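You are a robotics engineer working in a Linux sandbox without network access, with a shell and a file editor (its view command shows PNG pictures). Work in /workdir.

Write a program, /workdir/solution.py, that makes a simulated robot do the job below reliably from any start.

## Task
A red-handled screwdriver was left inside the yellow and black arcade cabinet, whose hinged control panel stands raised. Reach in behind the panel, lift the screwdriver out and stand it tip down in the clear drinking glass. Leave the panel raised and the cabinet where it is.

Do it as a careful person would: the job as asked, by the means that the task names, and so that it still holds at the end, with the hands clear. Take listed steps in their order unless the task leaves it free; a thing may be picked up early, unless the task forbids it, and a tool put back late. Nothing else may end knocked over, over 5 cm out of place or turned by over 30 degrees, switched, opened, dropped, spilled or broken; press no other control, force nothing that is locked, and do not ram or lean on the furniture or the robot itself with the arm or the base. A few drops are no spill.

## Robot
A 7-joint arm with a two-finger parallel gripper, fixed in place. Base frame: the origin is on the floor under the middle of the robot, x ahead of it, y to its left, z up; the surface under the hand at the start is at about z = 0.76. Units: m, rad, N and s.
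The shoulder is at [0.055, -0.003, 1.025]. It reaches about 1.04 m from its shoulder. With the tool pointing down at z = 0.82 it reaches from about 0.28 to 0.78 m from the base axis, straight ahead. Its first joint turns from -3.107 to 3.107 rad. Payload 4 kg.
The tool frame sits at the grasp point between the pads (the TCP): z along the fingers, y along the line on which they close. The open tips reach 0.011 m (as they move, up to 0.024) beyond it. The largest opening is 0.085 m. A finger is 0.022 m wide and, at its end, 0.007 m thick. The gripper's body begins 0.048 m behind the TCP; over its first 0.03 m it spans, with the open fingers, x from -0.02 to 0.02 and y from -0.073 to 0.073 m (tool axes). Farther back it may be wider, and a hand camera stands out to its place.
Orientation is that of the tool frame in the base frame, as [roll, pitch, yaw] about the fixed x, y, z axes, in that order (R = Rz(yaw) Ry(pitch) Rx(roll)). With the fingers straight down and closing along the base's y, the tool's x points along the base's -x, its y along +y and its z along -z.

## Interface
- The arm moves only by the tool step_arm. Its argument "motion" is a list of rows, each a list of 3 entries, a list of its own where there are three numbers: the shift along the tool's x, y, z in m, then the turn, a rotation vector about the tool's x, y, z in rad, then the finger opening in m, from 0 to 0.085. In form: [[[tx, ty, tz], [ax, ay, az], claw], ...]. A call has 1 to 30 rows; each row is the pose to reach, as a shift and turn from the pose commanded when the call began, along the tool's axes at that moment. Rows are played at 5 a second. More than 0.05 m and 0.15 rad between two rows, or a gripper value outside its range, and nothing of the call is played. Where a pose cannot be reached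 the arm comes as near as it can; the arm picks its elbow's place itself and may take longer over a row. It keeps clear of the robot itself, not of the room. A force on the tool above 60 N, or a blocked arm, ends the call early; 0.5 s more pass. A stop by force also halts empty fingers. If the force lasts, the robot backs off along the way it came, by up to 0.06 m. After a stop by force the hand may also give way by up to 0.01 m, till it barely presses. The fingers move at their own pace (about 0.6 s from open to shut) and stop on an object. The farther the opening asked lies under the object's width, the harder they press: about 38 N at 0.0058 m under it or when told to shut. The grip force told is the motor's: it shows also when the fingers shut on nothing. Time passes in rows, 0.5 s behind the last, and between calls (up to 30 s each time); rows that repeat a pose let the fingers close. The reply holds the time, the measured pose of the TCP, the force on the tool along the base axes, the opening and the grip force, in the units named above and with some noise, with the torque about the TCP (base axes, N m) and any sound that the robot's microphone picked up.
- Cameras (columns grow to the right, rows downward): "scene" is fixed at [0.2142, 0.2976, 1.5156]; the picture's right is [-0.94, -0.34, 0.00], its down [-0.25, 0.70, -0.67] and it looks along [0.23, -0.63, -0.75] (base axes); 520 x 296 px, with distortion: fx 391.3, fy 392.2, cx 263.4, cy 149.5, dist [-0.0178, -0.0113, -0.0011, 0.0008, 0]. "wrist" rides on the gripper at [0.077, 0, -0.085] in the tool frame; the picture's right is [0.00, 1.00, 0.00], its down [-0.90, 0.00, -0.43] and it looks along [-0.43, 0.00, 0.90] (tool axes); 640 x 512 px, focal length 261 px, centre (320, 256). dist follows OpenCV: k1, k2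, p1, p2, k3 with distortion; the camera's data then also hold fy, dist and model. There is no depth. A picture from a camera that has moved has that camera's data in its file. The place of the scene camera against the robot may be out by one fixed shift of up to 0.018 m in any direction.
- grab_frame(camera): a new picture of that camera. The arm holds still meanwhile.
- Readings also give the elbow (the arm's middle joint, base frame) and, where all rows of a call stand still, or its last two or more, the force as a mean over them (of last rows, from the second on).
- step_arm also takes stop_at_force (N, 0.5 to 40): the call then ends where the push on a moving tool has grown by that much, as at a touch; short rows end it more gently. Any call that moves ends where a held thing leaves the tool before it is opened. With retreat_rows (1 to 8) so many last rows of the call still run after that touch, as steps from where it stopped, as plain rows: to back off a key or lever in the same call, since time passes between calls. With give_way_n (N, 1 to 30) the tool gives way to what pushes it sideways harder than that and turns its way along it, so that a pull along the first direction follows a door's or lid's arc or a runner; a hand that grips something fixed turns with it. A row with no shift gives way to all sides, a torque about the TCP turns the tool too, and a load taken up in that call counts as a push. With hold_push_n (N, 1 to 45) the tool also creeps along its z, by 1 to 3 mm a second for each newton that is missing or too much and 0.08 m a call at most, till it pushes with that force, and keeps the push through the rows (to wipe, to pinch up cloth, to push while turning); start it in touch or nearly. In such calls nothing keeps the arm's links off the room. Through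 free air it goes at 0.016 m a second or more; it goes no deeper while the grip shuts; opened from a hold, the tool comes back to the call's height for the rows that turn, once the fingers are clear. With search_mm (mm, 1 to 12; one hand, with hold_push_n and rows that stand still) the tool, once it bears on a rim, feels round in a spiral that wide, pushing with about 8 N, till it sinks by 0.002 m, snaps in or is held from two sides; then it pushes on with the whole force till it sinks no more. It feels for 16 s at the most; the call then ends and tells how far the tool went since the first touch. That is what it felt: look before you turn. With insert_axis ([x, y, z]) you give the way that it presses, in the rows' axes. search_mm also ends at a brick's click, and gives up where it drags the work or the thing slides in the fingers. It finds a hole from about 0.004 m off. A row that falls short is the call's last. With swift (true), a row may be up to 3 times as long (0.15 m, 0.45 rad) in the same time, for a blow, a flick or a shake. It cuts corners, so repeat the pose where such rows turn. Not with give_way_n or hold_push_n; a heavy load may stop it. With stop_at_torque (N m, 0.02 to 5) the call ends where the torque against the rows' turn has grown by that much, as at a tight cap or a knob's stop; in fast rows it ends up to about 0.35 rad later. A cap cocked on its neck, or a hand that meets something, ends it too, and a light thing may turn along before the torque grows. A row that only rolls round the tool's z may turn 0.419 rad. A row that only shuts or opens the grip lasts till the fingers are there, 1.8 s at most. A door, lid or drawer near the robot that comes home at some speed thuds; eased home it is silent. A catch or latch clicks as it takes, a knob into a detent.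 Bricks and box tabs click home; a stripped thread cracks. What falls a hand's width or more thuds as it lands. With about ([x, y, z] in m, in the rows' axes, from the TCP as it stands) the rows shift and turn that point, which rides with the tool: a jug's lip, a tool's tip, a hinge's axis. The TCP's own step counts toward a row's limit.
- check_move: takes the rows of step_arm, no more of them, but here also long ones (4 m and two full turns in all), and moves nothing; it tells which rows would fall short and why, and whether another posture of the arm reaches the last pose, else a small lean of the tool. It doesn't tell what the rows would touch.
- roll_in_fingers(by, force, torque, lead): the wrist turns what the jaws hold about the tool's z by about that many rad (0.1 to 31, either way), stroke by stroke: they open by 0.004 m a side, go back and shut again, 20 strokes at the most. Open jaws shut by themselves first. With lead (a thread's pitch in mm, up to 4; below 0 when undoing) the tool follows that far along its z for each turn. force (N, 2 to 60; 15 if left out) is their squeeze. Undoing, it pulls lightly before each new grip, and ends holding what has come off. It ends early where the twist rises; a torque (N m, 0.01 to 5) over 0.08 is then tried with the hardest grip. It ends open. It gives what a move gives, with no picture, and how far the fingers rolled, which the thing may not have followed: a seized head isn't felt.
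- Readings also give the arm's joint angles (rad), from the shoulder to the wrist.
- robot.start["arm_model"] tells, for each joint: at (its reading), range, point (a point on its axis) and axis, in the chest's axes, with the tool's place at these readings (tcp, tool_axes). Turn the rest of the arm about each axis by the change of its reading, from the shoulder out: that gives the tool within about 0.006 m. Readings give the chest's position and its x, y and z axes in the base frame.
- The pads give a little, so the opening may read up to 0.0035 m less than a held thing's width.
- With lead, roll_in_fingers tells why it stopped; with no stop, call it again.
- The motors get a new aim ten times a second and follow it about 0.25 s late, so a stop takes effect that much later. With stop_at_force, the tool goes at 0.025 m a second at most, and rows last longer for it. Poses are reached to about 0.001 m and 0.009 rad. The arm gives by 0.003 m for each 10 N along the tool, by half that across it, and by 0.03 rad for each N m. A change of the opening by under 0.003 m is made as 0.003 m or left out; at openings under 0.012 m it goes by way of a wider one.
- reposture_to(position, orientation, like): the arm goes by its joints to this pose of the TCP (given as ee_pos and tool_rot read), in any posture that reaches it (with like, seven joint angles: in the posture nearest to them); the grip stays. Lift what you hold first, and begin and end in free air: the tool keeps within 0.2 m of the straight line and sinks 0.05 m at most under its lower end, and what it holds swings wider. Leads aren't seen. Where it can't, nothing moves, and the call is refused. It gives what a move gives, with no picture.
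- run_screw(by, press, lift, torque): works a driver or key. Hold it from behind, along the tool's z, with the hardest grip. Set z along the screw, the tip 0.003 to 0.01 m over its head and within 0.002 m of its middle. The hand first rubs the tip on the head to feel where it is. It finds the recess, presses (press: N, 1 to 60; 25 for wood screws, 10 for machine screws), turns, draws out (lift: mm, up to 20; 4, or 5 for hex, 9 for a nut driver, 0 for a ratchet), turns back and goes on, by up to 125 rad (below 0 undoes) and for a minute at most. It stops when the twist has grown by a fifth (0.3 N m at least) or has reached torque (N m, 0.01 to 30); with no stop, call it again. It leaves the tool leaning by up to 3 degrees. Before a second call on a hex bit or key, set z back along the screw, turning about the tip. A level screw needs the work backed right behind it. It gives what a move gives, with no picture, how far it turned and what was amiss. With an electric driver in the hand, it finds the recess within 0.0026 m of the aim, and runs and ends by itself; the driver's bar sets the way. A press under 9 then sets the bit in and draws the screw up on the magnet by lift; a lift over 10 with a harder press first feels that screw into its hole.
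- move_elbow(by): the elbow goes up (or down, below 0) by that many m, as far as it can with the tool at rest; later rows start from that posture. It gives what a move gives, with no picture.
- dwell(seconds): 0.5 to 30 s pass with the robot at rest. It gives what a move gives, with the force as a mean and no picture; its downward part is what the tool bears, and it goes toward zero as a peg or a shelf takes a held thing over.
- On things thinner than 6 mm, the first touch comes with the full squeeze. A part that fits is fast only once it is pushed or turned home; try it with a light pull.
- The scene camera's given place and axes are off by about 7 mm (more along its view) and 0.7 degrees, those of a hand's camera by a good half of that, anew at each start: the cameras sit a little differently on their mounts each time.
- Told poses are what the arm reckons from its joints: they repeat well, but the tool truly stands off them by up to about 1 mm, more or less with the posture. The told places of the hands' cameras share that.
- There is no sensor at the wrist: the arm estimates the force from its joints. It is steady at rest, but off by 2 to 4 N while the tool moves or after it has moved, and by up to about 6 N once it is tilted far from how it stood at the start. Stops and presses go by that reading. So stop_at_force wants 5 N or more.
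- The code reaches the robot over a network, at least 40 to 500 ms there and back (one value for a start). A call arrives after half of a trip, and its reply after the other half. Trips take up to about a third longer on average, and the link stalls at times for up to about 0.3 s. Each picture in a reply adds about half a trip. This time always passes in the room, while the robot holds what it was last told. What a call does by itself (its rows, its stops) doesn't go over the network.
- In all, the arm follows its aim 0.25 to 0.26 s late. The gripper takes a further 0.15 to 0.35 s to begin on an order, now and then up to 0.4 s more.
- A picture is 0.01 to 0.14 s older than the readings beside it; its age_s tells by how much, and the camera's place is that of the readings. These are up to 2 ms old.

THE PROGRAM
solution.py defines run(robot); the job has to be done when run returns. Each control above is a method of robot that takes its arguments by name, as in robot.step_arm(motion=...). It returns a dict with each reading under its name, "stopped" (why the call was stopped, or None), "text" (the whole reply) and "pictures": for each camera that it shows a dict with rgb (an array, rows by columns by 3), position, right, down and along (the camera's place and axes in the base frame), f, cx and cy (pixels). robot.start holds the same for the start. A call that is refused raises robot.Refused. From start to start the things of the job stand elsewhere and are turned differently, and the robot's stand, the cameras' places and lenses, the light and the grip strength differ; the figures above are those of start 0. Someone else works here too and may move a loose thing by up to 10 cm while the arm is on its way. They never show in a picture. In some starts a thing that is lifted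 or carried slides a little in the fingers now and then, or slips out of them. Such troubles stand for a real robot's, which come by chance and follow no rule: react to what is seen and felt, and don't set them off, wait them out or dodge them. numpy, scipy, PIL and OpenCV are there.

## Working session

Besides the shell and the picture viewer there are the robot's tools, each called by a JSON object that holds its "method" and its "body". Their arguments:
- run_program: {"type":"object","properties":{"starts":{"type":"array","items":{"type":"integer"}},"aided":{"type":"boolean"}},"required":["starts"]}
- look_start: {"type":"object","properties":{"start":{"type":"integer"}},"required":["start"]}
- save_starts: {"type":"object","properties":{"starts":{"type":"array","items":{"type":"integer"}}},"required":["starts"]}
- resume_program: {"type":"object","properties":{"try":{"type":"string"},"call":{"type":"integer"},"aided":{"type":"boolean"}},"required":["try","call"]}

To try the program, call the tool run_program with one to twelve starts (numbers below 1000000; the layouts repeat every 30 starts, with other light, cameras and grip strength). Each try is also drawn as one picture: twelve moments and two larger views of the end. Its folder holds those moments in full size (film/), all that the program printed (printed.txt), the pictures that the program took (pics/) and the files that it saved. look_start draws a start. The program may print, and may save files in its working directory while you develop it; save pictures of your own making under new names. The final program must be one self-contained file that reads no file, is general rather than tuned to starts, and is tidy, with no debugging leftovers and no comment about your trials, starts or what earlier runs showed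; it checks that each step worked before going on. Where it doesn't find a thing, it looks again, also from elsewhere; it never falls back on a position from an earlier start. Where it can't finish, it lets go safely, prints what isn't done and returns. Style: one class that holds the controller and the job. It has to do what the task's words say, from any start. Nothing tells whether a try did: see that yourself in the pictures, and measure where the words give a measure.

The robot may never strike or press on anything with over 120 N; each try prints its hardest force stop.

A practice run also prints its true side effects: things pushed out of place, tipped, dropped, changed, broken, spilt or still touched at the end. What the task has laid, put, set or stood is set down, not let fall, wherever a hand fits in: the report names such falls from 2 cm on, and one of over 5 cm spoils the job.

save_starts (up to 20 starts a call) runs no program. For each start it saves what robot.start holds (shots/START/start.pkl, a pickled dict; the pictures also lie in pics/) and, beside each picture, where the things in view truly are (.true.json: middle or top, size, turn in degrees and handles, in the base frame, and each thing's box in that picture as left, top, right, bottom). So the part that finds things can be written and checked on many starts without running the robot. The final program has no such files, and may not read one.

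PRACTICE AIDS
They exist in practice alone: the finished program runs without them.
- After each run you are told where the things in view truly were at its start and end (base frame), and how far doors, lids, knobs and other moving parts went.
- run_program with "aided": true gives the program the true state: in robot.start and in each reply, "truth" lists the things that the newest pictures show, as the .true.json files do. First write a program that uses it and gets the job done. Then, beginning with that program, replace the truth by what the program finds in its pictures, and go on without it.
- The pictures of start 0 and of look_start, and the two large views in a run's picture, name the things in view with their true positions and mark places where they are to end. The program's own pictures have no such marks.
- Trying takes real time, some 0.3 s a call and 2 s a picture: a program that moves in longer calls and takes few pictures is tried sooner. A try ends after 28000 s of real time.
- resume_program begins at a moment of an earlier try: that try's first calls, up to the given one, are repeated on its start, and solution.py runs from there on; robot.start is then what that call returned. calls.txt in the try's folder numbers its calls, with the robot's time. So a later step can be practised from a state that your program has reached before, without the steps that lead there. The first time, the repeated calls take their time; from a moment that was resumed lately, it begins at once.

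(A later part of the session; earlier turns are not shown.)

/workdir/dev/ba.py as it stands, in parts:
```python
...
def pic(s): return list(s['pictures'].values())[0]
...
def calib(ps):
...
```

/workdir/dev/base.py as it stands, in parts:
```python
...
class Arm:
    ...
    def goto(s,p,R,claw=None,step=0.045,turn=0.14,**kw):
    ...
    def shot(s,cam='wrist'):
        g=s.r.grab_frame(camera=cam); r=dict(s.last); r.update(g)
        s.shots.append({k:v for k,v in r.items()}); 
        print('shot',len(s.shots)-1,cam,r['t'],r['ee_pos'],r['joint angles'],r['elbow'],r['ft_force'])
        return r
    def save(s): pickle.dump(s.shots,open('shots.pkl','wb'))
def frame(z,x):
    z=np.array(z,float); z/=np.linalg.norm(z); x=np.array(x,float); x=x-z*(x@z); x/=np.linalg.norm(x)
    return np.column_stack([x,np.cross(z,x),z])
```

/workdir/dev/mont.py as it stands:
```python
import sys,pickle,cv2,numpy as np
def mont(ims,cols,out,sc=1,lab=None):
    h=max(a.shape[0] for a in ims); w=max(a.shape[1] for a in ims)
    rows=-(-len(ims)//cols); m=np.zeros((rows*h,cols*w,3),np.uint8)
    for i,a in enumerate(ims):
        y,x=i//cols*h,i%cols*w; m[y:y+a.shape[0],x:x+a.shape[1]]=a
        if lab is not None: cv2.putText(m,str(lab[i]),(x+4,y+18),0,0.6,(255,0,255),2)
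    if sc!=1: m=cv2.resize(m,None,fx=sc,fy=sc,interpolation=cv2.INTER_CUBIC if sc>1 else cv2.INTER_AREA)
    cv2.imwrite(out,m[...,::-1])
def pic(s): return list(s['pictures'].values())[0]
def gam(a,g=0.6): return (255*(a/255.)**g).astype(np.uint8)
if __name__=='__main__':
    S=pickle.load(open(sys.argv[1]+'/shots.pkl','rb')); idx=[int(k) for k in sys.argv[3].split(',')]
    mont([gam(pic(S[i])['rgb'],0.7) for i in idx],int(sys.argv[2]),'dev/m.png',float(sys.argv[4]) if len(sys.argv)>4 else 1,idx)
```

View /workdir/dev/m.png

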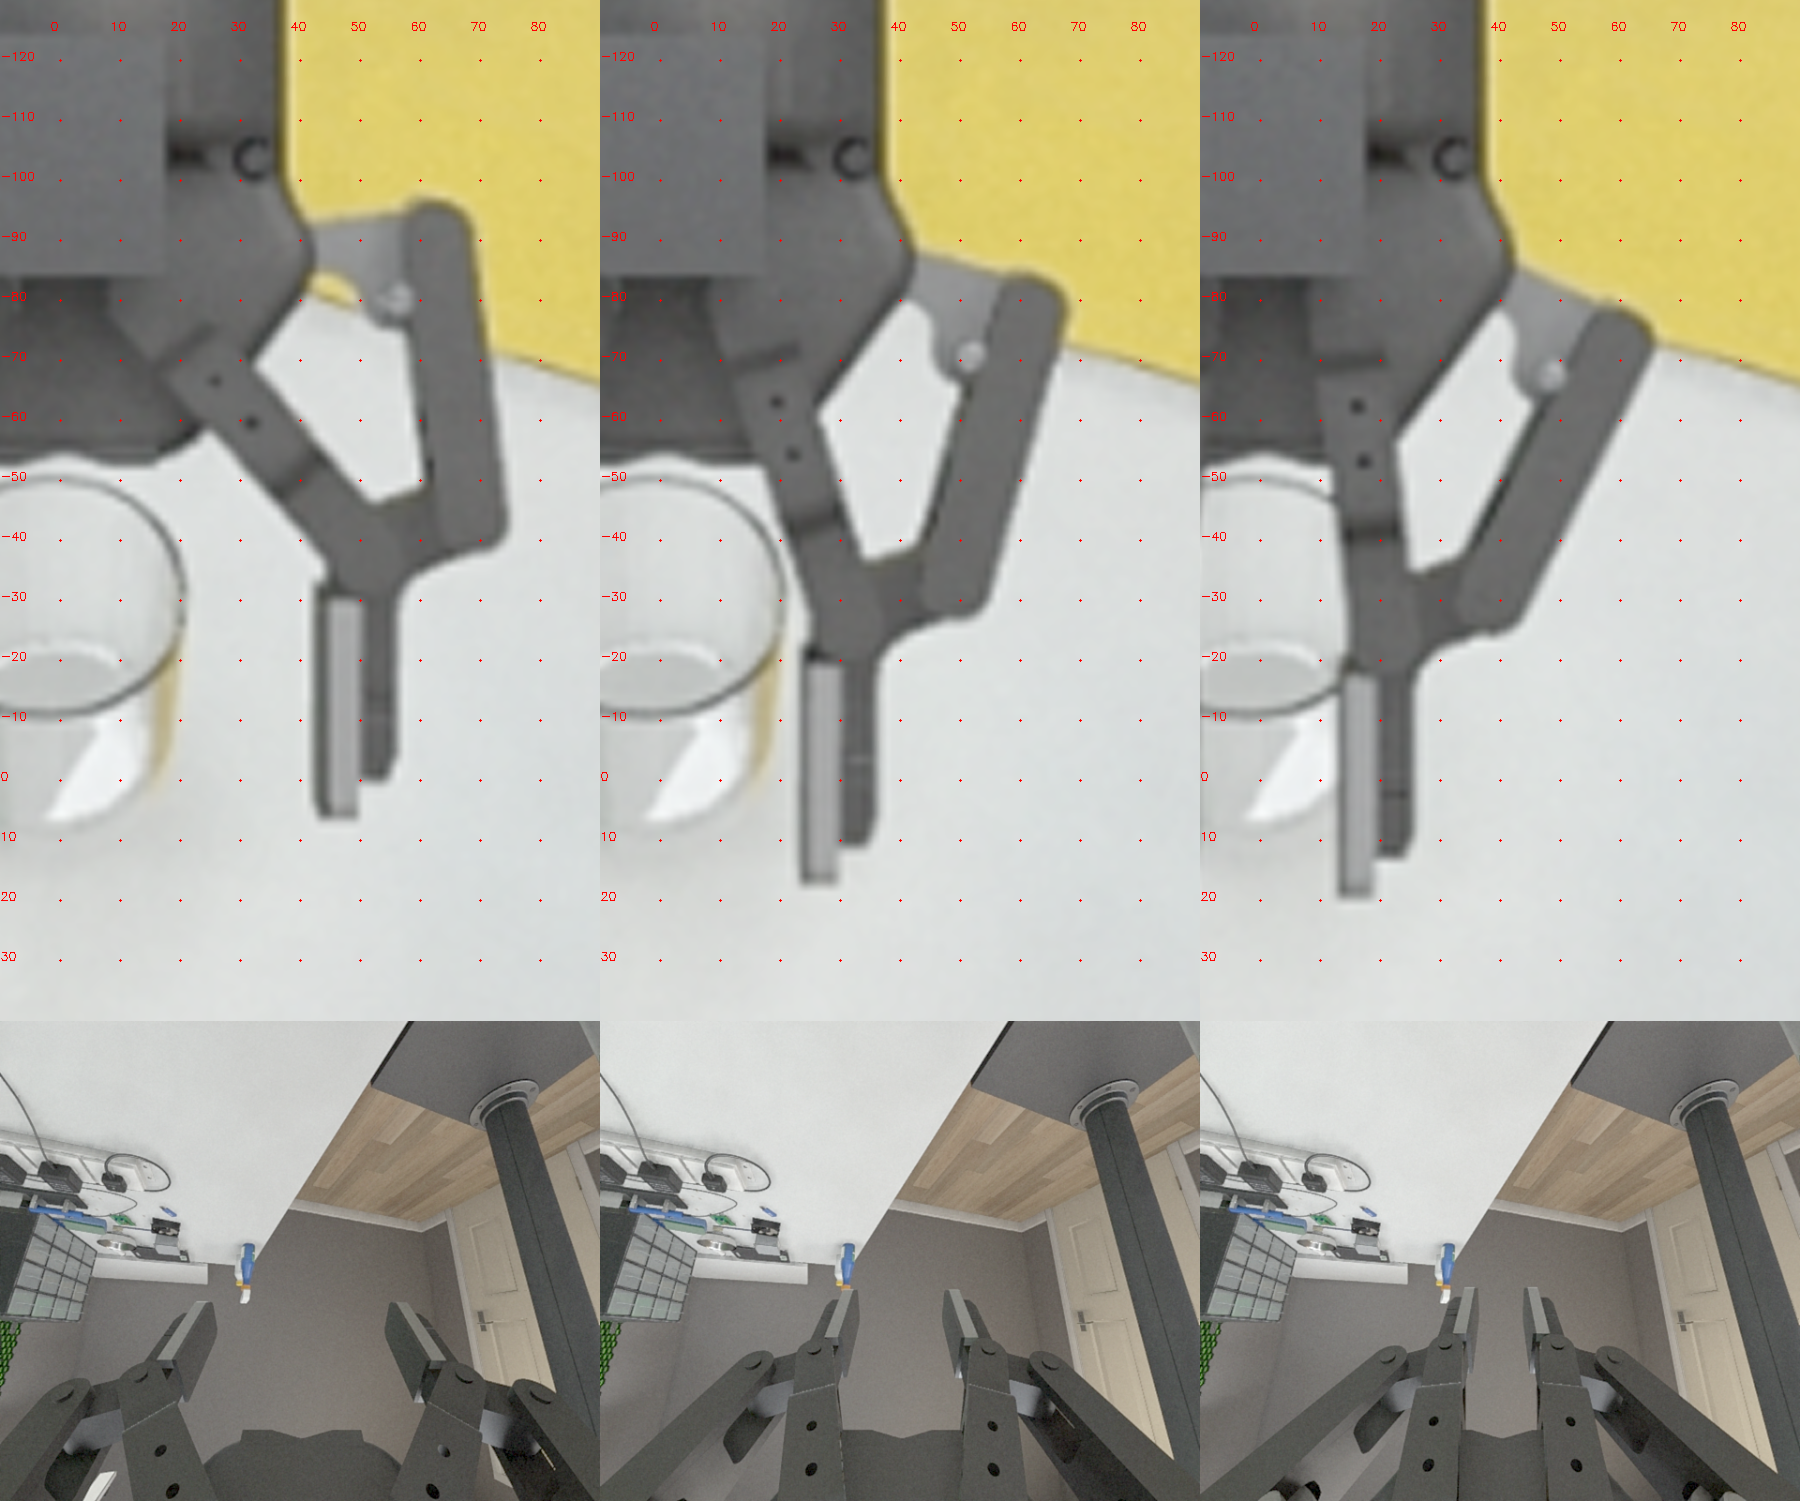

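```bash
cd /workdir; cat > dev/geo.py <<'E'
import numpy as np
from scipy.spatial.transform import Rotation as Rot
def edge(a,b,h):
    a,b=np.array(a,float),np.array(b,float); n=max(1,int(np.ceil(np.linalg.norm(b-a)/h)))
    return a+(b-a)*np.arange(n)[:,None]/n
def prism(poly,half,axes,h=4.):
    ring=np.vstack([edge(poly[i],poly[(i+1)%len(poly)],h) for i in range(len(poly))])
    out=[]
    for t in np.linspace(-half,half,max(2,int(np.ceil(2*half/(2*h)))+1)):
        P=np.zeros((len(ring),3)); P[:,axes[0]]=ring[:,0]; P[:,axes[1]]=ring[:,1]; P[:,3-sum(axes)]=t; out.append(P)
    return np.vstack(out)
def tipz(w): return np.interp(w,[0,24,45,65,85],[24,24,22,17.5,11])
def hand(w):
    w*=1000; t=tipz(w); y=w/2
    ko=(np.interp(w,[0,24,45,85],[63,66,68,69.5]),np.interp(w,[0,24,45,85],[-62,-68,-75,-87]))
    pad=prism([(y,t),(y+7,t),(y+13.5,t-6),(y+13.5,t-38),(y,t-38)],11,(1,2))
    link=prism([(y+13.5,t-38),(y+30,t-44),(y+32.5,t-49),ko,(ko[0]-6,ko[1]-6),(40,-88)],14,(1,2))
    kn=prism([(y+3,t-45),(y+14,t-50),(24,-76),(8,-76)],19.5,(1,2))
    F=np.vstack([pad,link,kn]); parts={'pad':np.vstack([pad,pad*[1,-1,1]]),'link':np.vstack([link,kn,link*[1,-1,1],kn*[1,-1,1]])}
    parts['palm']=prism([(-20,-48),(20,-48),(42.5,-83),(37,-101),(-37,-101),(-42.5,-83)],15,(1,2))
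    a=np.linspace(0,2*np.pi,40,endpoint=False)
    parts['cyl']=np.vstack([np.column_stack([r*np.cos(a),r*np.sin(a),0*a+z]) for z,r in [(z,37.5) for z in np.arange(-101,-200,-6)]+[(z,36) for z in np.arange(-200,-245,-8)]+[(z,48) for z in np.arange(-250,-360,-10)]])
    parts['rear']=prism([(-57,-82),(-33,-82),(-33,-118),(-57,-118)],17,(0,2))
    parts['cam']=np.vstack([prism([(99,-104),(89,-83),(66,-93),(76,-114)],13,(0,2)),prism([(37,-117),(70,-102),(74,-111),(37,-127)],5,(0,2))])
    parts['vis']=prism([(37,-141),(80,-141),(80,-166),(37,-166)],45,(0,2))
    names=np.concatenate([[k]*len(v) for k,v in parts.items()])
    return np.vstack(list(parts.values()))/1000,names
def poly_sd(P,poly):
    poly=np.array(poly,float); d=np.full(len(P),np.inf); inside=np.zeros(len(P),bool)
    for a,b in zip(poly,np.roll(poly,-1,0)):
        e=b-a; w=P-a; t=np.clip(w@e/(e@e),0,1); d=np.minimum(d,((w-t[:,None]*e)**2).sum(1))
        if e[1]!=0: inside^=((a[1]>P[:,1])!=(b[1]>P[:,1]))&(P[:,0]<a[0]+(P[:,1]-a[1])*e[0]/e[1])
    return np.sqrt(d)*np.where(inside,-1,1)
WALL=[(-0.008,0.76),(-0.008,0.843),(0.0,0.849),(0.056,0.868),(0.11,0.888),(0.127,0.903),(0.140,0.988),(0.155,1.078),(0.128,1.10),(0.122,1.157),(0.223,1.157),(0.223,0.76)]
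CAB={'panel':([(-0.001,0.76),(-0.001,0.821),(-0.027,0.965),(-0.032,0.964),(-0.008,0.821),(-0.008,0.76)],-0.165,0.165),
'box':([(0.0035,0.923),(0.0118,0.877),(-0.011,0.873),(-0.019,0.919)],0.054,0.115),
'buttons':([(-0.002,0.934),(0.011,0.860),(-0.008,0.857),(-0.021,0.931)],-0.128,-0.022),
'screen':([(0.126,0.884),(0.134,0.911),(0.160,1.075),(0.131,1.103),(0.130,1.155),(0.223,1.155),(0.223,0.884)],-0.165,0.165),
'wl':(WALL,0.165,0.179),'wr':(WALL,-0.179,-0.165),
'ml':([(0.112,0.878),(0.13,0.884),(0.13,0.86),(0.112,0.86)],0.142,0.165),
'mr':([(0.112,0.878),(0.13,0.884),(0.13,0.86),(0.112,0.86)],-0.165,-0.142),
'joy':([(-0.015,0.92),(-0.082,0.903),(-0.078,0.873),(-0.015,0.875)],0.068,0.10),
}
FLOOR=0.781
class Field:
    def __init__(s,h=0.002):
        s.h=h; s.lo=np.array([-0.12,-0.24,0.76]); u=np.arange(-0.12,0.24,h); v=np.arange(-0.24,0.30,h); z=np.arange(0.76,1.22,h)
        U,Z=np.meshgrid(u,z,indexing='ij'); P=np.column_stack([U.ravel(),Z.ravel()])
        D=np.full((len(u),len(v),len(z)),1,np.float32)
        for poly,a,b in CAB.values():
            d=poly_sd(P,poly).reshape(len(u),1,len(z)).astype(np.float32); e=np.maximum(a-v,v-b)[None,:,None].astype(np.float32)
            np.minimum(D,np.hypot(np.maximum(d,0),np.maximum(e,0))+np.minimum(np.maximum(d,e),0),out=D)
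        s.D=D
    def __call__(s,P):
        from scipy.ndimage import map_coordinates
        return map_coordinates(s.D,((P-s.lo)/s.h).T,order=1,mode='nearest')
def which(p):
    r={}
    for k,(poly,a,b) in CAB.items():
        d=poly_sd(p[None,[0,2]],poly)[0]; e=max(a-p[1],p[1]-b); r[k]=np.hypot(max(d,0),max(e,0))+min(max(d,e),0)
    return min(r,key=r.get)
E
cat > dev/o1.py <<'E'
from geo import *
from scipy.optimize import minimize
import sys,time
np.set_printoptions(precision=3,suppress=True,linewidth=200)
F=Field()
rear=np.array([0.0134,0.067,0.7935]); d=np.array([0.866,-0.5,0])
H,N=hand(0.045); print(len(H)); pad=N=='pad'
def pose(s,delta,pitch,roll):
    # grip point s from the rear; jaws skewed by delta; hand leans toward the rear by pitch, sideways by roll
    Rz=Rot.from_euler('z',np.radians(-30+delta)).as_matrix()
    R=Rz@Rot.from_euler('x',np.radians(roll)).as_matrix()@Rot.from_euler('y',np.radians(-pitch)).as_matrix()@np.diag([1,-1,-1.])
    g=rear+s*d
    low=(H[pad]@R.T)[:,2].min()-0.002*abs(R[2,2])
    # slide along z till the tips are 2 mm over the floor
    t=(FLOOR+0.002-low-g[2])/R[2,2]
    return g+t*R[:,2],R,-t
def clear(p,R):
    P=H@R.T+p; D=F(P); i=D.argmin(); return D[i],N[i],P[i]
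if __name__=='__main__':
  for delta in (0,-10,-20,-30,-40,-50,-60,180,160,140,120):
    for s in (0.02,0.03,0.04,0.05,0.06,0.07):
        best=(-1,)
        for pitch in range(-45,61,5):
            for roll in range(-45,46,5):
                p,R,t=pose(s,delta,pitch,roll); c=clear(p,R)
                if c[0]>best[0]: best=(c[0],pitch,roll,c[1],which(c[2]),-R[:,2],t)
        print(delta,s,'%.4f'%best[0],best[1:])
E
cd dev; time python3 o1.py
```

```text
3640
0 0.02 -0.0031 (60, 25, np.str_('link'), 'panel', array([-0.856,  0.25 ,  0.453]), np.float64(0.04745577397220521))
0 0.03 -0.0030 (60, 30, np.str_('link'), 'panel', array([-0.875,  0.217,  0.433]), np.float64(0.05437306695894658))
0 0.04 -0.0042 (15, 25, np.str_('link'), 'box', array([-0.428, -0.224,  0.875]), np.float64(0.029194619634378048))
0 0.05 -0.0032 (25, -35, np.str_('link'), 'wl', array([-0.106,  0.662,  0.742]), np.float64(0.037777648446745485))
0 0.06 -0.0026 (25, -30, np.str_('rear'), 'box', array([-0.139,  0.604,  0.785]), np.float64(0.03454418631721748))
0 0.07 -0.0022 (30, -30, np.str_('rear'), 'panel', array([-0.217,  0.625,  0.75 ]), np.float64(0.03601751962775256))
-10 0.02 -0.0027 (60, 40, np.str_('pad'), 'panel', array([-0.87 ,  0.31 ,  0.383]), np.float64(0.07005417925204394))
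-10 0.03 -0.0029 (60, 45, np.str_('pad'), 'panel', array([-0.891,  0.286,  0.354]), np.float64(0.07935407407342285))
-10 0.04 -0.0039 (60, 45, np.str_('palm'), 'joy', array([-0.891,  0.286,  0.354]), np.float64(0.07935407407342285))
-10 0.05 -0.0026 (-5, 10, np.str_('cam'), 'screen', array([-0.044, -0.189,  0.981]), np.float64(0.019481184218005366))
-10 0.06 -0.0009 (0, 10, np.str_('cam'), 'screen', array([-0.112, -0.133,  0.985]), np.float64(0.01853966650609945))
-10 0.07 0.0003 (5, 10, np.str_('rear'), 'box', array([-0.178, -0.076,  0.981]), np.float64(0.019481184218005366))
-20 0.02 -0.0029 (60, 25, np.str_('link'), 'panel', array([-0.719,  0.528,  0.453]), np.float64(0.04745577397220521))
-20 0.03 -0.0028 (60, 45, np.str_('pad'), 'panel', array([-0.828,  0.436,  0.354]), np.float64(0.07935407407342285))
-20 0.04 -0.0027 (60, 45, np.str_('link'), 'panel', array([-0.828,  0.436,  0.354]), np.float64(0.07935407407342285))
-20 0.05 -0.0022 (-10, 10, np.str_('link'), 'buttons', array([-0.019, -0.243,  0.97 ]), np.float64(0.020395028848315462))
-20 0.06 -0.0003 (0, 5, np.str_('rear'), 'box', array([-0.067, -0.056,  0.996]), np.float64(0.01604080727980964))
-20 0.07 0.0022 (5, 5, np.str_('vis'), 'screen', array([-0.123,  0.011,  0.992]), np.float64(0.016972779755427506))
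-30 0.02 -0.0027 (55, 40, np.str_('pad'), 'panel', array([-0.729,  0.525,  0.439]), np.float64(0.062477912715295555))
-30 0.03 -0.0027 (-5, -5, np.str_('link'), 'panel', array([ 0.119, -0.032,  0.992]), np.float64(0.016972779755427506))
-30 0.04 0.0008 (0, -5, np.str_('vis'), 'screen', array([0.075, 0.044, 0.996]), np.float64(0.01604080727980964))
-30 0.05 0.0028 (0, 0, np.str_('link'), 'panel', array([-0., -0.,  1.]), np.float64(0.013500000000000068))
-30 0.06 0.0030 (0, 5, np.str_('link'), 'screen', array([-0.075, -0.044,  0.996]), np.float64(0.01604080727980964))
-30 0.07 0.0025 (10, 5, np.str_('link'), 'screen', array([-0.161,  0.107,  0.981]), np.float64(0.01785762069058452))
-40 0.02 -0.0027 (60, 35, np.str_('link'), 'panel', array([-0.566,  0.716,  0.41 ]), np.float64(0.06183123527036617))
-40 0.03 -0.0024 (-20, 10, np.str_('link'), 'panel', array([-0.036, -0.377,  0.925]), np.float64(0.022192907042413574))
-40 0.04 -0.0001 (0, -5, np.str_('link'), 'panel', array([0.082, 0.03 , 0.996]), np.float64(0.01604080727980964))
-40 0.05 0.0006 (-5, 0, np.str_('link'), 'screen', array([ 0.03 , -0.082,  0.996]), np.float64(0.014422267004580096))
-40 0.06 0.0008 (0, 5, np.str_('link'), 'panel', array([-0.082, -0.03 ,  0.996]), np.float64(0.01604080727980964))
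-40 0.07 0.0010 (0, 10, np.str_('link'), 'screen', array([-0.163, -0.059,  0.985]), np.float64(0.01853966650609945))
-50 0.02 -0.0027 (50, 40, np.str_('link'), 'panel', array([-0.54 ,  0.683,  0.492]), np.float64(0.0567799930848978))
-50 0.03 -0.0027 (-30, 5, np.str_('link'), 'panel', array([ 0.012, -0.506,  0.863]), np.float64(0.021160368842017926))
-50 0.04 -0.0000 (0, -5, np.str_('link'), 'panel', array([0.086, 0.015, 0.996]), np.float64(0.01604080727980964))
-50 0.05 0.0011 (-10, 0, np.str_('link'), 'screen', array([ 0.03 , -0.171,  0.985]), np.float64(0.015277617362992858))
-50 0.06 -0.0003 (0, 5, np.str_('link'), 'panel', array([-0.086, -0.015,  0.996]), np.float64(0.01604080727980964))
-50 0.07 0.0002 (0, 10, np.str_('link'), 'panel', array([-0.171, -0.03 ,  0.985]), np.float64(0.01853966650609945))
-60 0.02 -0.0029 (50, 40, np.str_('pad'), 'panel', array([-0.413,  0.766,  0.492]), np.float64(0.05677999308489779))
-60 0.03 -0.0026 (-10, -5, np.str_('link'), 'panel', array([ 0.086, -0.174,  0.981]), np.float64(0.01785762069058452))
-60 0.04 0.0012 (-10, -5, np.str_('link'), 'panel', array([ 0.086, -0.174,  0.981]), np.float64(0.01785762069058452))
-60 0.05 0.0006 (-5, 0, np.str_('link'), 'panel', array([ 0.   , -0.087,  0.996]), np.float64(0.014422267004580094))
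-60 0.06 0.0010 (0, 5, np.str_('link'), 'panel', array([-0.087, -0.   ,  0.996]), np.float64(0.01604080727980964))
-60 0.07 0.0013 (0, 10, np.str_('link'), 'panel', array([-0.174, -0.   ,  0.985]), np.float64(0.01853966650609945))
180 0.02 -0.0022 (15, -10, np.str_('link'), 'buttons', array([ 0.14 , -0.275,  0.951]), np.float64(0.021294487913411677))
180 0.03 -0.0023 (20, -25, np.str_('vis'), 'panel', array([ 0.098, -0.515,  0.852]), np.float64(0.030313585114765274))
180 0.04 -0.0022 (20, -25, np.str_('cam'), 'panel', array([ 0.098, -0.515,  0.852]), np.float64(0.030313585114765274))
180 0.05 -0.0024 (10, -20, np.str_('cam'), 'panel', array([-0.018, -0.379,  0.925]), np.float64(0.025496114596666734))
180 0.06 -0.0021 (15, -25, np.str_('cam'), 'panel', array([ 0.02 , -0.483,  0.875]), np.float64(0.029194619634378048))
180 0.07 -0.0023 (-25, 40, np.str_('cam'), 'panel', array([-0.075,  0.716,  0.694]), np.float64(0.041336013842155794))
160 0.02 -0.0028 (15, -10, np.str_('link'), 'panel', array([ 0.038, -0.306,  0.951]), np.float64(0.021294487913411677))
160 0.03 -0.0002 (-15, 35, np.str_('link'), 'box', array([0.258, 0.554, 0.791]), np.float64(0.035061924632835334))
160 0.04 0.0007 (-20, 35, np.str_('cam'), 'wl', array([0.193, 0.608, 0.77 ]), np.float64(0.0363446864593571))
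160 0.05 0.0012 (35, -25, np.str_('rear'), 'screen', array([ 0.103, -0.662,  0.742]), np.float64(0.03435210572377723))
160 0.06 0.0031 (-20, 25, np.str_('rear'), 'screen', array([0.084, 0.517, 0.852]), np.float64(0.030313585114765274))
160 0.07 0.0019 (-20, 15, np.str_('vis'), 'panel', array([-0.034,  0.418,  0.908]), np.float64(0.024847429086256593))
140 0.02 -0.0029 (20, 0, np.str_('pad'), 'panel', array([ 0.117, -0.321,  0.94 ]), np.float64(0.01682980596593123))
140 0.03 -0.0024 (20, -10, np.str_('link'), 'panel', array([-0.036, -0.377,  0.925]), np.float64(0.02219290704241357))
140 0.04 -0.0001 (0, 5, np.str_('link'), 'panel', array([0.082, 0.03 , 0.996]), np.float64(0.01604080727980964))
140 0.05 0.0012 (55, -20, np.str_('vis'), 'buttons', array([ 0.096, -0.837,  0.539]), np.float64(0.03894818692619264))
140 0.06 0.0008 (0, -5, np.str_('link'), 'panel', array([-0.082, -0.03 ,  0.996]), np.float64(0.01604080727980964))
140 0.07 0.0010 (0, -10, np.str_('link'), 'screen', array([-0.163, -0.059,  0.985]), np.float64(0.01853966650609945))
120 0.02 -0.0029 (30, -45, np.str_('palm'), 'panel', array([-0.612, -0.5  ,  0.612]), np.float64(0.04877364414325675))
120 0.03 -0.0026 (10, 5, np.str_('link'), 'panel', array([ 0.086, -0.174,  0.981]), np.float64(0.01785762069058452))
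120 0.04 0.0012 (10, 5, np.str_('link'), 'panel', array([ 0.086, -0.174,  0.981]), np.float64(0.01785762069058452))
120 0.05 0.0006 (5, 0, np.str_('link'), 'panel', array([-0.   , -0.087,  0.996]), np.float64(0.014422267004580094))
120 0.06 0.0010 (0, -5, np.str_('link'), 'panel', array([-0.087,  0.   ,  0.996]), np.float64(0.01604080727980964))
120 0.07 0.0013 (0, -10, np.str_('link'), 'panel', array([-0.174,  0.   ,  0.985]), np.float64(0.01853966650609945))
real	0m18.436s
user	0m18.193s
sys	0m0.290s
```

```bash
cd /workdir; cat > dev/kin.py <<'E'
class Kin:
    def __init__(s,start):
        m=start['arm_model']; C=np.array(start['chest axes']).T; c=np.array(start['chest position'])
        s.at=np.array(m['at']); s.lo,s.hi=np.array(m['range']).T
        s.pt=np.array(m['point'])@C.T+c; s.ax=np.array(m['axis'])@C.T; s.ax/=np.linalg.norm(s.ax,axis=1)[:,None]
        s.tcp=C@m['tcp']+c; s.R0=C@np.array(m['tool_axes']).T
    def fk(s,q):
        R=np.eye(3);t=np.zeros(3);P=[];A=[]
        Rs=Rot.from_rotvec(s.ax*(q-s.at)[:,None]).as_matrix()
        for i in range(7):
            P.append(R@s.pt[i]+t);A.append(R@s.ax[i]); t=t+R@(s.pt[i]-Rs[i]@s.pt[i]); R=R@Rs[i]
        return R@s.tcp+t,R@s.R0,np.array(P),np.array(A)
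    def ik(s,p,R,q,n=60):
        q=np.array(q,float)
        for _ in range(n):
            t,Q,P,A=s.fk(q); e=np.r_[p-t,0.3*Rot.from_matrix(R@Q.T).as_rotvec()]
            if np.linalg.norm(e)<3e-4: return q,True
            J=np.vstack([np.cross(A,t-P).T,0.3*A.T]); dq=J.T@np.linalg.solve(J@J.T+1e-4*np.eye(6),e)
            q=np.clip(q+dq*min(1,0.3/abs(dq).max()),s.lo,s.hi)
        return q,False
E
cat dev/base.py dev/kin.py > solution.py; cat >> solution.py <<'E'
O=np.array([0.616,-0.301,0]); U=np.array([0.866,0.5,0]); V=np.array([-0.5,0.866,0]); Z=np.array([0,0,1.])
C=lambda u,v,z:O+u*U+v*V+z*Z
D=lambda u,v,z:u*U+v*V+z*Z
def view(cam,target,up):
    al=target-cam; al/=np.linalg.norm(al); dn=-(up-al*(up@al)); dn/=np.linalg.norm(dn)
    x=-0.43*al-0.903*dn; z=0.903*al-0.43*dn; R=frame(z,x)
    return cam-R@[0.077,0,-0.085],R
VIEWS=[(C(-0.04,0.05,1.10),C(0.0,0.05,0.8),U),(C(0.02,0.05,1.10),C(0.02,0.05,0.8),U),(C(0.05,0.02,1.08),C(0.03,0.0,0.8),U),
 (C(0.04,-0.05,1.08),C(0.03,-0.02,0.8),U-0.7*V),(C(0.03,0.0,1.09),C(0.03,0.05,0.8),-V),(C(0.04,0.1,1.08),C(0.04,0.1,0.8),-V),
 (C(0.04,0.17,1.04),C(0.04,0.12,0.8),-V),(C(0.04,0.24,1.00),C(0.04,0.1,0.8),-V),(C(0.0,0.24,1.00),C(0.02,0.1,0.85),-V),(C(0.0,0.18,1.08),C(0.04,0.1,0.8),U-V),
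 (C(0.02,0.12,1.08),C(0.03,0.08,0.8),U),(C(0.02,0.09,1.10),C(0.02,0.04,0.8),U+0.8*V),(C(0.02,0.06,1.10),C(0.03,-0.04,0.8),V),(C(0.02,0.12,1.10),C(0.03,0.0,0.8),V),
 (C(-0.10,0.08,1.13),C(0.0,0.03,0.85),U+V),(C(-0.14,0.08,1.16),C(0.05,0.03,0.95),U),(C(-0.16,0.0,1.05),C(0.05,0.0,0.92),U),(C(-0.16,0.2,1.1),C(0.05,0.05,0.93),U-V)]
def run(robot):
    a=Arm(robot)
    a.goto([0.35,-0.2,1.1],frame(-Z,[0,-1,0]),claw=0.04)
    a.goto([0.4,-0.25,1.1],frame(-Z,[1,0,0]))
    for v in VIEWS:
        a.goto(*view(*v)); a.goto(a.p,a.R); a.shot()
    a.save()
E
cat > dev/chk.py <<'E'
import sys; sys.path.insert(0,'/workdir'); 
from solution import *
import geo
F=geo.Field(); H,N=geo.hand(0.04); s=pickle.load(open('/workdir/shots/0/start.pkl','rb')); K=Kin(s); B=np.array([U,V,Z])
q=np.array([-0.9,0.2,-0.3,1.5,0,1.4,0.6]); last=None
for v in VIEWS:
    p,R=view(*v); q,ok=K.ik(p,R,q); c=[]
    for t in np.linspace(0,1,8):
        pp,RR=(p,R) if last is None else (last[0]+t*(p-last[0]),last[1]@Rot.from_rotvec(t*Rot.from_matrix(last[1].T@R).as_rotvec()).as_matrix())
        c.append(F((H@RR.T+pp-O)@B.T).min())
    print(ok,q.round(2),(B@(p-O)).round(3),'%.3f %.3f'%(c[-1],min(c))); last=(p,R)
E
cd dev; python3 chk.py
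```

```text
True [-1.12  0.59 -0.47  1.47 -0.36  0.98  1.45] [-0.058  0.05   0.987] 0.011 0.011
True [-0.9   0.6  -0.38  1.34 -0.22  1.04  1.23] [-0.013  0.05   0.99 ] 0.013 -0.000
True [-0.79  0.68 -0.31  1.23 -0.12  1.03  1.16] [0.009 0.012 0.973] 0.019 0.013
True [-0.67  0.69 -0.11  1.17 -0.18  1.01  0.57] [ 0.009 -0.02   0.974] 0.009 0.009
True [-0.14  0.61  0.33  1.25 -0.03  1.08 -0.64] [0.03  0.051 0.987] 0.024 0.009
True [ 0.2   0.48  0.46  1.63  0.18  0.79 -0.97] [0.04  0.133 0.97 ] 0.025 0.024
True [ 0.59  0.54  0.71  1.92  0.46  0.49 -1.44] [0.04  0.18  0.926] 0.022 0.016
True [ 1.08  1.07  1.16  2.13  0.64  0.18 -2.03] [0.04  0.204 0.891] 0.009 0.009
True [ 1.15  1.33  1.34  2.26  0.58 -0.08 -2.22] [0.014 0.19  0.898] 0.001 0.001
True [ 0.78  0.81  1.76  2.29  1.47 -0.98 -1.53] [-0.008  0.172  0.966] -0.002 -0.003
True [ 0.19  0.76  1.39  1.75  1.86 -1.38 -1.09] [-0.009  0.104  0.97 ] 0.005 -0.002
True [-0.15  0.87  1.17  1.16  2.03 -1.71 -0.79] [-0.006  0.052  0.995] 0.004 0.002
False [-0.49  1.14  0.98  0.05  2.08 -2.04 -0.56] [ 0.023 -0.006  1.006] 0.028 0.004
True [-0.1   0.93  1.12  0.8   2.27 -1.79 -0.23] [0.023 0.049 1.01 ] 0.032 0.028
True [-0.45  0.8   1.01  1.24  1.94 -1.82 -0.37] [-0.086  0.038  1.024] 0.054 0.022
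True [-0.57  0.69  0.93  1.76  1.59 -1.81 -0.57] [-0.092  0.056  1.059] 0.083 0.054
True [-0.79  1.09  0.66  1.52  1.36 -1.99 -0.65] [-0.084 -0.     0.964] 0.029 0.029
False [-0.62  0.62  0.51  2.53  0.86 -1.77 -0.28] [-0.094  0.165  1.013] 0.050 0.028
```

```bash
cd /workdir; python3 - <<'E'
s=open('solution.py').read()
a=s.index('VIEWS=[');b=s.index('def run')
s=s[:a]+'''VIEWS=[(C(-0.04,0.05,1.13),C(0.0,0.05,0.8),U),(C(0.02,0.05,1.13),C(0.02,0.05,0.8),U),(C(0.05,0.02,1.12),C(0.03,0.0,0.8),U),
 (C(0.03,-0.04,1.12),C(0.03,-0.02,0.8),U-0.7*V),(C(0.02,0.0,1.11),C(0.03,0.05,0.8),-V),(C(0.04,0.1,1.08),C(0.04,0.1,0.8),-V),
 (C(0.04,0.17,1.05),C(0.04,0.12,0.8),-V),(C(0.04,0.25,1.03),C(0.04,0.1,0.8),-V),(C(0.02,0.20,1.12),C(0.04,0.1,0.8),-V),(C(0.02,0.16,1.13),C(0.04,0.1,0.8),U-V),
 (C(0.02,0.12,1.12),C(0.03,0.08,0.8),U),(C(0.02,0.09,1.12),C(0.02,0.04,0.8),U+0.8*V),(C(0.02,0.12,1.10),C(0.03,0.0,0.8),V),
 (C(-0.10,0.08,1.13),C(0.0,0.03,0.85),U+V),(C(-0.12,0.08,1.16),C(0.05,0.03,0.95),U),(C(-0.14,0.02,1.07),C(0.05,0.0,0.92),U)]
'''+s[b:]
open('solution.py','w').write(s)
E
cd dev; python3 chk.py
```

```text
True [-1.11  0.56 -0.45  1.41 -0.35  1.06  1.41] [-0.06   0.05   1.017] 0.037 0.037
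True [-0.9   0.58 -0.38  1.28 -0.21  1.12  1.2 ] [-0.013  0.05   1.02 ] 0.033 0.029
True [-0.8   0.66 -0.33  1.14 -0.12  1.14  1.13] [0.01  0.013 1.013] 0.041 0.033
True [-0.7   0.61 -0.15  1.21 -0.18  1.    0.57] [ 0.003 -0.014  1.012] 0.025 0.025
True [-0.18  0.57  0.28  1.26 -0.    1.08 -0.65] [0.023 0.05  1.007] 0.028 0.024
True [ 0.16  0.47  0.4   1.63  0.23  0.79 -1.01] [0.04  0.133 0.97 ] 0.025 0.025
True [ 0.53  0.5   0.63  1.91  0.53  0.54 -1.48] [0.04  0.181 0.936] 0.024 0.018
True [ 1.08  0.88  1.08  2.12  0.83  0.32 -2.13] [0.04  0.218 0.92 ] 0.036 0.024
True [ 0.78  0.35  0.81  1.97  0.68  0.62 -1.63] [0.027 0.199 1.006] 0.041 0.033
True [-0.05  0.14  0.27  2.01  0.01  0.37  0.06] [0.003 0.163 1.017] 0.032 0.029
True [-0.67  0.37 -0.06  1.64 -0.47  0.87  1.43] [-0.01   0.106  1.01 ] 0.025 0.025
True [-0.72  0.67 -0.15  1.07 -0.28  1.38  1.88] [-0.006  0.053  1.015] 0.022 0.021
True [-0.53  0.81 -0.22  0.77  0.09  1.61  2.48] [0.023 0.049 1.01 ] 0.032 0.022
True [-1.12  0.68 -0.35  1.2  -0.45  1.36  2.36] [-0.086  0.038  1.024] 0.054 0.022
True [-1.43  0.58 -0.48  1.73 -1.07  1.04  2.35] [-0.078  0.055  1.056] 0.073 0.054
True [-1.42  0.96 -0.5   1.56 -1.11  1.13  2.49] [-0.075  0.008  0.977] 0.021 0.021
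```

{"method": "run_program", "body": {"starts": [0], "aided": true}}

```text
start 0: the program ran to its end; ended at 48 s after 50 calls; force stops 0; side effects: none; picture: runs/007_start0/film.png
truly, at the start (base frame, m): red nut driver middle [0.661, -0.236, 0.793], turned -90.0 degrees; beaker top [0.393, -0.07, 0.772], turned 62.0 degrees; microfibre cloth middle [0.352, -0.423, 0.763], its own corners [[0.188, -0.253, 0.763], [0.185, -0.577, 0.764], [0.508, -0.585, 0.765], [0.51, -0.262, 0.767]], 100% lying open; joystick middle [0.526, -0.255, 0.888], turned to -0.9 degrees (shut 0.0, open -12.0); y button middle [0.609, -0.348, 0.914], slid to -0.0 (shut 0.0, open 0.003); arcade control panel middle [0.601, -0.301, 0.893], turned to 75.0 degrees (shut 0.0, open 75.0); b button middle [0.616, -0.346, 0.876], slid to -0.0 (shut 0.0, open 0.003); rinsing glass middle [0.393, -0.07, 0.806], turned 62.0 degrees; a button middle [0.634, -0.379, 0.881], slid to -0.0 (shut 0.0, open 0.003); start button middle [0.596, -0.276, 0.811], slid to -0.0 (shut 0.0, open 0.003)
truly, at the end (base frame, m): red nut driver middle [0.661, -0.236, 0.793], turned -90.0 degrees; y button middle [0.609, -0.348, 0.914], slid to -0.0 (shut 0.0, open 0.003); arcade control panel middle [0.601, -0.301, 0.893], turned to 75.0 degrees (shut 0.0, open 75.0); x button middle [0.628, -0.381, 0.918], slid to -0.0 (shut 0.0, open 0.003); joystick middle [0.526, -0.255, 0.888], turned to -0.9 degrees (shut 0.0, open -12.0); b button middle [0.616, -0.346, 0.876], slid to -0.0 (shut 0.0, open 0.003); l button middle [0.648, -0.413, 0.91], slid to -0.0 (shut 0.0, open 0.003); start button middle [0.596, -0.276, 0.811], slid to -0.0 (shut 0.0, open 0.003); select button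 middle [0.625, -0.325, 0.811], slid to -0.0 (shut 0.0, open 0.003); arcade cabinet middle [0.709, -0.247, 0.959], turned -60.0 degrees; coin button middle [0.629, -0.08, 0.875], slid to -0.0 (shut 0.0, open 0.003); microfibre cloth middle [0.352, -0.423, 0.763], its own corners [[0.188, -0.253, 0.763], [0.185, -0.577, 0.764], [0.508, -0.585, 0.765], [0.51, -0.262, 0.767]], 100% lying open; usb extension cable middle [0.683, -0.527, 0.769], turned 149.0 degrees; speaker cord middle [0.844, -0.467, 1.056]; screen link lead middle [0.736, -0.036, 0.988]; rinsing glass middle [0.393, -0.07, 0.806], turned 62.0 degrees
truly, parts that move: joystick turns from 0 (shut) to -12 (open) degrees: -0.9 at the start, -0.9 to -0.9 on the way, -0.9 at the end; y button slides from 0 (shut) to 3 (open) mm: -0 at the start, -0 to -0 on the way, -0 at the end; arcade control panel turns from 0 (shut) to 75 (open) degrees: 75 at the start, 75 to 75 on the way, 75 at the end; b button slides from 0 (shut) to 3 (open) mm: -0 at the start, -0 to -0 on the way, -0 at the end; a button slides from 0 (shut) to 3 (open) mm: -0 at the start, -0 to -0 on the way, -0 at the end; start button slides from 0 (shut) to 3 (open) mm: -0 at the start, -0 to -0 on the way, -0 at the end; coin button slides from 0 (shut) to 3 (open) mm: -0 at the start, -0 to -0 on the way, -0 at the end; select button slides from 0 (shut) to 3 (open) mm: -0 at the start, -0 to -0 on the way, -0 at the end
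shot 0 wrist 8.6 [0.5395, -0.2874, 1.0171] [-1.258, 0.623, -0.735, 1.407, -0.136, 1.025, 1.248] [0.1281, -0.2321, 1.3689] [-1.1, -1.3, 1.4]
shot 1 wrist 10.6 [0.5798, -0.2635, 1.0199] [-1.037, 0.63, -0.642, 1.286, -0.028, 1.094, 1.07] [0.179, -0.2139, 1.3672] [-1.2, -1.4, 1.5]
shot 2 wrist 12.4 [0.6182, -0.2842, 1.0124] [-0.909, 0.698, -0.572, 1.136, 0.068, 1.131, 1.016] [0.2201, -0.215, 1.349] [-0.9, 0.2, 0.7]
shot 3 wrist 15.0 [0.626, -0.3114, 1.0119] [-0.824, 0.635, -0.38, 1.204, -0.002, 0.986, 0.461] [0.2241, -0.186, 1.3649] [-0.8, 0.7, 0.8]
shot 4 wrist 18.1 [0.611, -0.2456, 1.007] [-0.319, 0.56, 0.033, 1.26, 0.162, 1.086, -0.764] [0.271, -0.0749, 1.3811] [-0.2, -1.7, 0.5]
shot 5 wrist 20.6 [0.5841, -0.1658, 0.9697] [-0.014, 0.457, 0.147, 1.623, 0.389, 0.826, -1.14] [0.2472, -0.0081, 1.4019] [-1.1, -2.8, 0.8]
shot 6 wrist 22.7 [0.5603, -0.1241, 0.9353] [0.482, 0.49, 0.553, 1.904, 0.593, 0.565, -1.532] [0.2409, 0.087, 1.395] [1.0, -0.4, 3.0]
shot 7 wrist 24.9 [0.542, -0.0922, 0.9197] [1.091, 0.911, 1.117, 2.115, 0.738, 0.304, -2.046] [0.223, 0.294, 1.2779] [0.2, -0.2, 1.2]
shot 8 wrist 27.1 [0.5397, -0.1148, 1.0047] [0.834, 0.377, 0.888, 1.969, 0.62, 0.6, -1.576] [0.1731, 0.1128, 1.4141] [0.0, 0.5, 1.9]
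shot 9 wrist 30.6 [0.5374, -0.1579, 1.0167] [-0.199, 0.143, 0.099, 2.009, 0.11, 0.375, -0.031] [0.118, -0.0169, 1.4411] [0.2, 0.3, 1.2]
shot 10 wrist 33.6 [0.5542, -0.2139, 1.0097] [-0.991, 0.422, -0.525, 1.632, -0.204, 0.803, 1.213] [0.147, -0.145, 1.41] [0.1, -0.9, 0.7]
shot 11 wrist 36.2 [0.5844, -0.258, 1.0141] [-0.916, 0.733, -0.588, 1.061, 0.024, 1.353, 1.684] [0.2247, -0.225, 1.34] [-1.2, -1.5, 0.1]
shot 12 wrist 39.3 [0.6122, -0.2472, 1.01] [-0.651, 0.864, -0.607, 0.752, 0.38, 1.644, 2.342] [0.309, -0.1979, 1.3011] [0.2, -0.5, -0.2]
shot 13 wrist 42.3 [0.5228, -0.3111, 1.0242] [-1.304, 0.768, -0.766, 1.199, -0.157, 1.288, 2.166] [0.129, -0.2809, 1.3309] [-1.4, 0.1, 0.1]
shot 14 wrist 45.1 [0.5213, -0.2917, 1.0559] [-1.691, 0.744, -0.97, 1.717, -0.733, 0.794, 2.126] [0.0179, -0.278, 1.338] [1.6, -1.2, -0.5]
shot 15 wrist 47.3 [0.5475, -0.331, 0.9762] [-1.628, 1.133, -0.937, 1.557, -0.724, 0.859, 2.251] [0.03, -0.3779, 1.208] [0.2, -0.5, 2.2]
```

```bash
cd /workdir; python3 dev/mont.py runs/007_start0 4 0,1,2,3,4,5,6,7,8,9,10,11,12,13,14,15 0.75; python3 - <<'E'
import sys; sys.path.insert(0,'dev')
from ba import *
S=pickle.load(open('runs/007_start0/shots.pkl','rb'))+[s for s in pickle.load(open('runs/005_start0/shots.pkl','rb')) if 'wrist' in s['pictures']]
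x=calib([pic(s) for s in S[:16]]); x=calib([pic(s) for s in S]); np.save('runs/007_start0/cal.npy',x)
for s in S[:16]:
    p=pic(s);R=Rot.from_euler('xyz',s['tool_rot']).as_matrix()
    print(R.T@(p['position']-s['ee_pos']),R.T@p['along'],R.T@p['right'])
E
```

```text
matches 7006 med 0.2989580999364946 0.24246025401754923 x [-0.0003  0.0009 -0.0028  0.0013  0.0002 -0.0024]
matches 20969 med 0.38801481071304156 0.28440836700773325 x [-0.0008  0.0006 -0.0028  0.      0.0015 -0.0021]
[ 0.0766 -0.0009 -0.0855] [-0.4315 -0.0013  0.9021] [-0.0007  1.      0.0011]
[ 0.0762 -0.0009 -0.0856] [-0.4303 -0.0022  0.9027] [-0.0005  1.      0.0021]
[ 0.0762 -0.001  -0.0854] [-0.4303 -0.0011  0.9027] [0.0005 1.     0.0015]
[ 0.0758 -0.0001 -0.0857] [-0.4316 -0.002   0.9021] [-0.0005  1.      0.002 ]
[ 0.0762  0.0009 -0.0852] [-0.4318 -0.0008  0.902 ] [0.0005 1.     0.001 ]
[ 0.0764  0.0008 -0.0853] [-0.4329  0.0003  0.9015] [ 0.0005  1.     -0.0002]
[ 0.0766  0.001  -0.0855] [-0.4323 -0.0003  0.9017] [0.0005 1.     0.0006]
[ 0.0768  0.001  -0.0858] [-0.4315 -0.0005  0.902 ] [0.0001 1.     0.0005]
[ 0.0768  0.0009 -0.0857] [-0.4319  0.0003  0.902 ] [ 0.      0.9999 -0.0004]
[ 0.0763  0.0004 -0.0856] [-0.4314 -0.0014  0.9022] [-0.0003  1.      0.0016]
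[ 0.0766 -0.0011 -0.0858] [-0.4315 -0.001   0.9021] [-0.0017  1.      0.0003]
[ 0.077  -0.0012 -0.0852] [-0.4294 -0.0013  0.9032] [-0.0001  1.      0.0013]
[ 0.078  -0.0006 -0.0853] [-0.4283 -0.0014  0.9037] [-0.0012  1.      0.0009]
[ 0.0774 -0.0011 -0.0853] [-0.4295 -0.0007  0.9031] [-0.0009  1.      0.0003]
[ 0.0772 -0.0009 -0.0858] [-0.4302 -0.0009  0.9028] [-0.0015  1.      0.0003]
[ 0.0774 -0.0009 -0.0855] [-0.4306  0.0009  0.9026] [-0.0015  1.     -0.0017]
```

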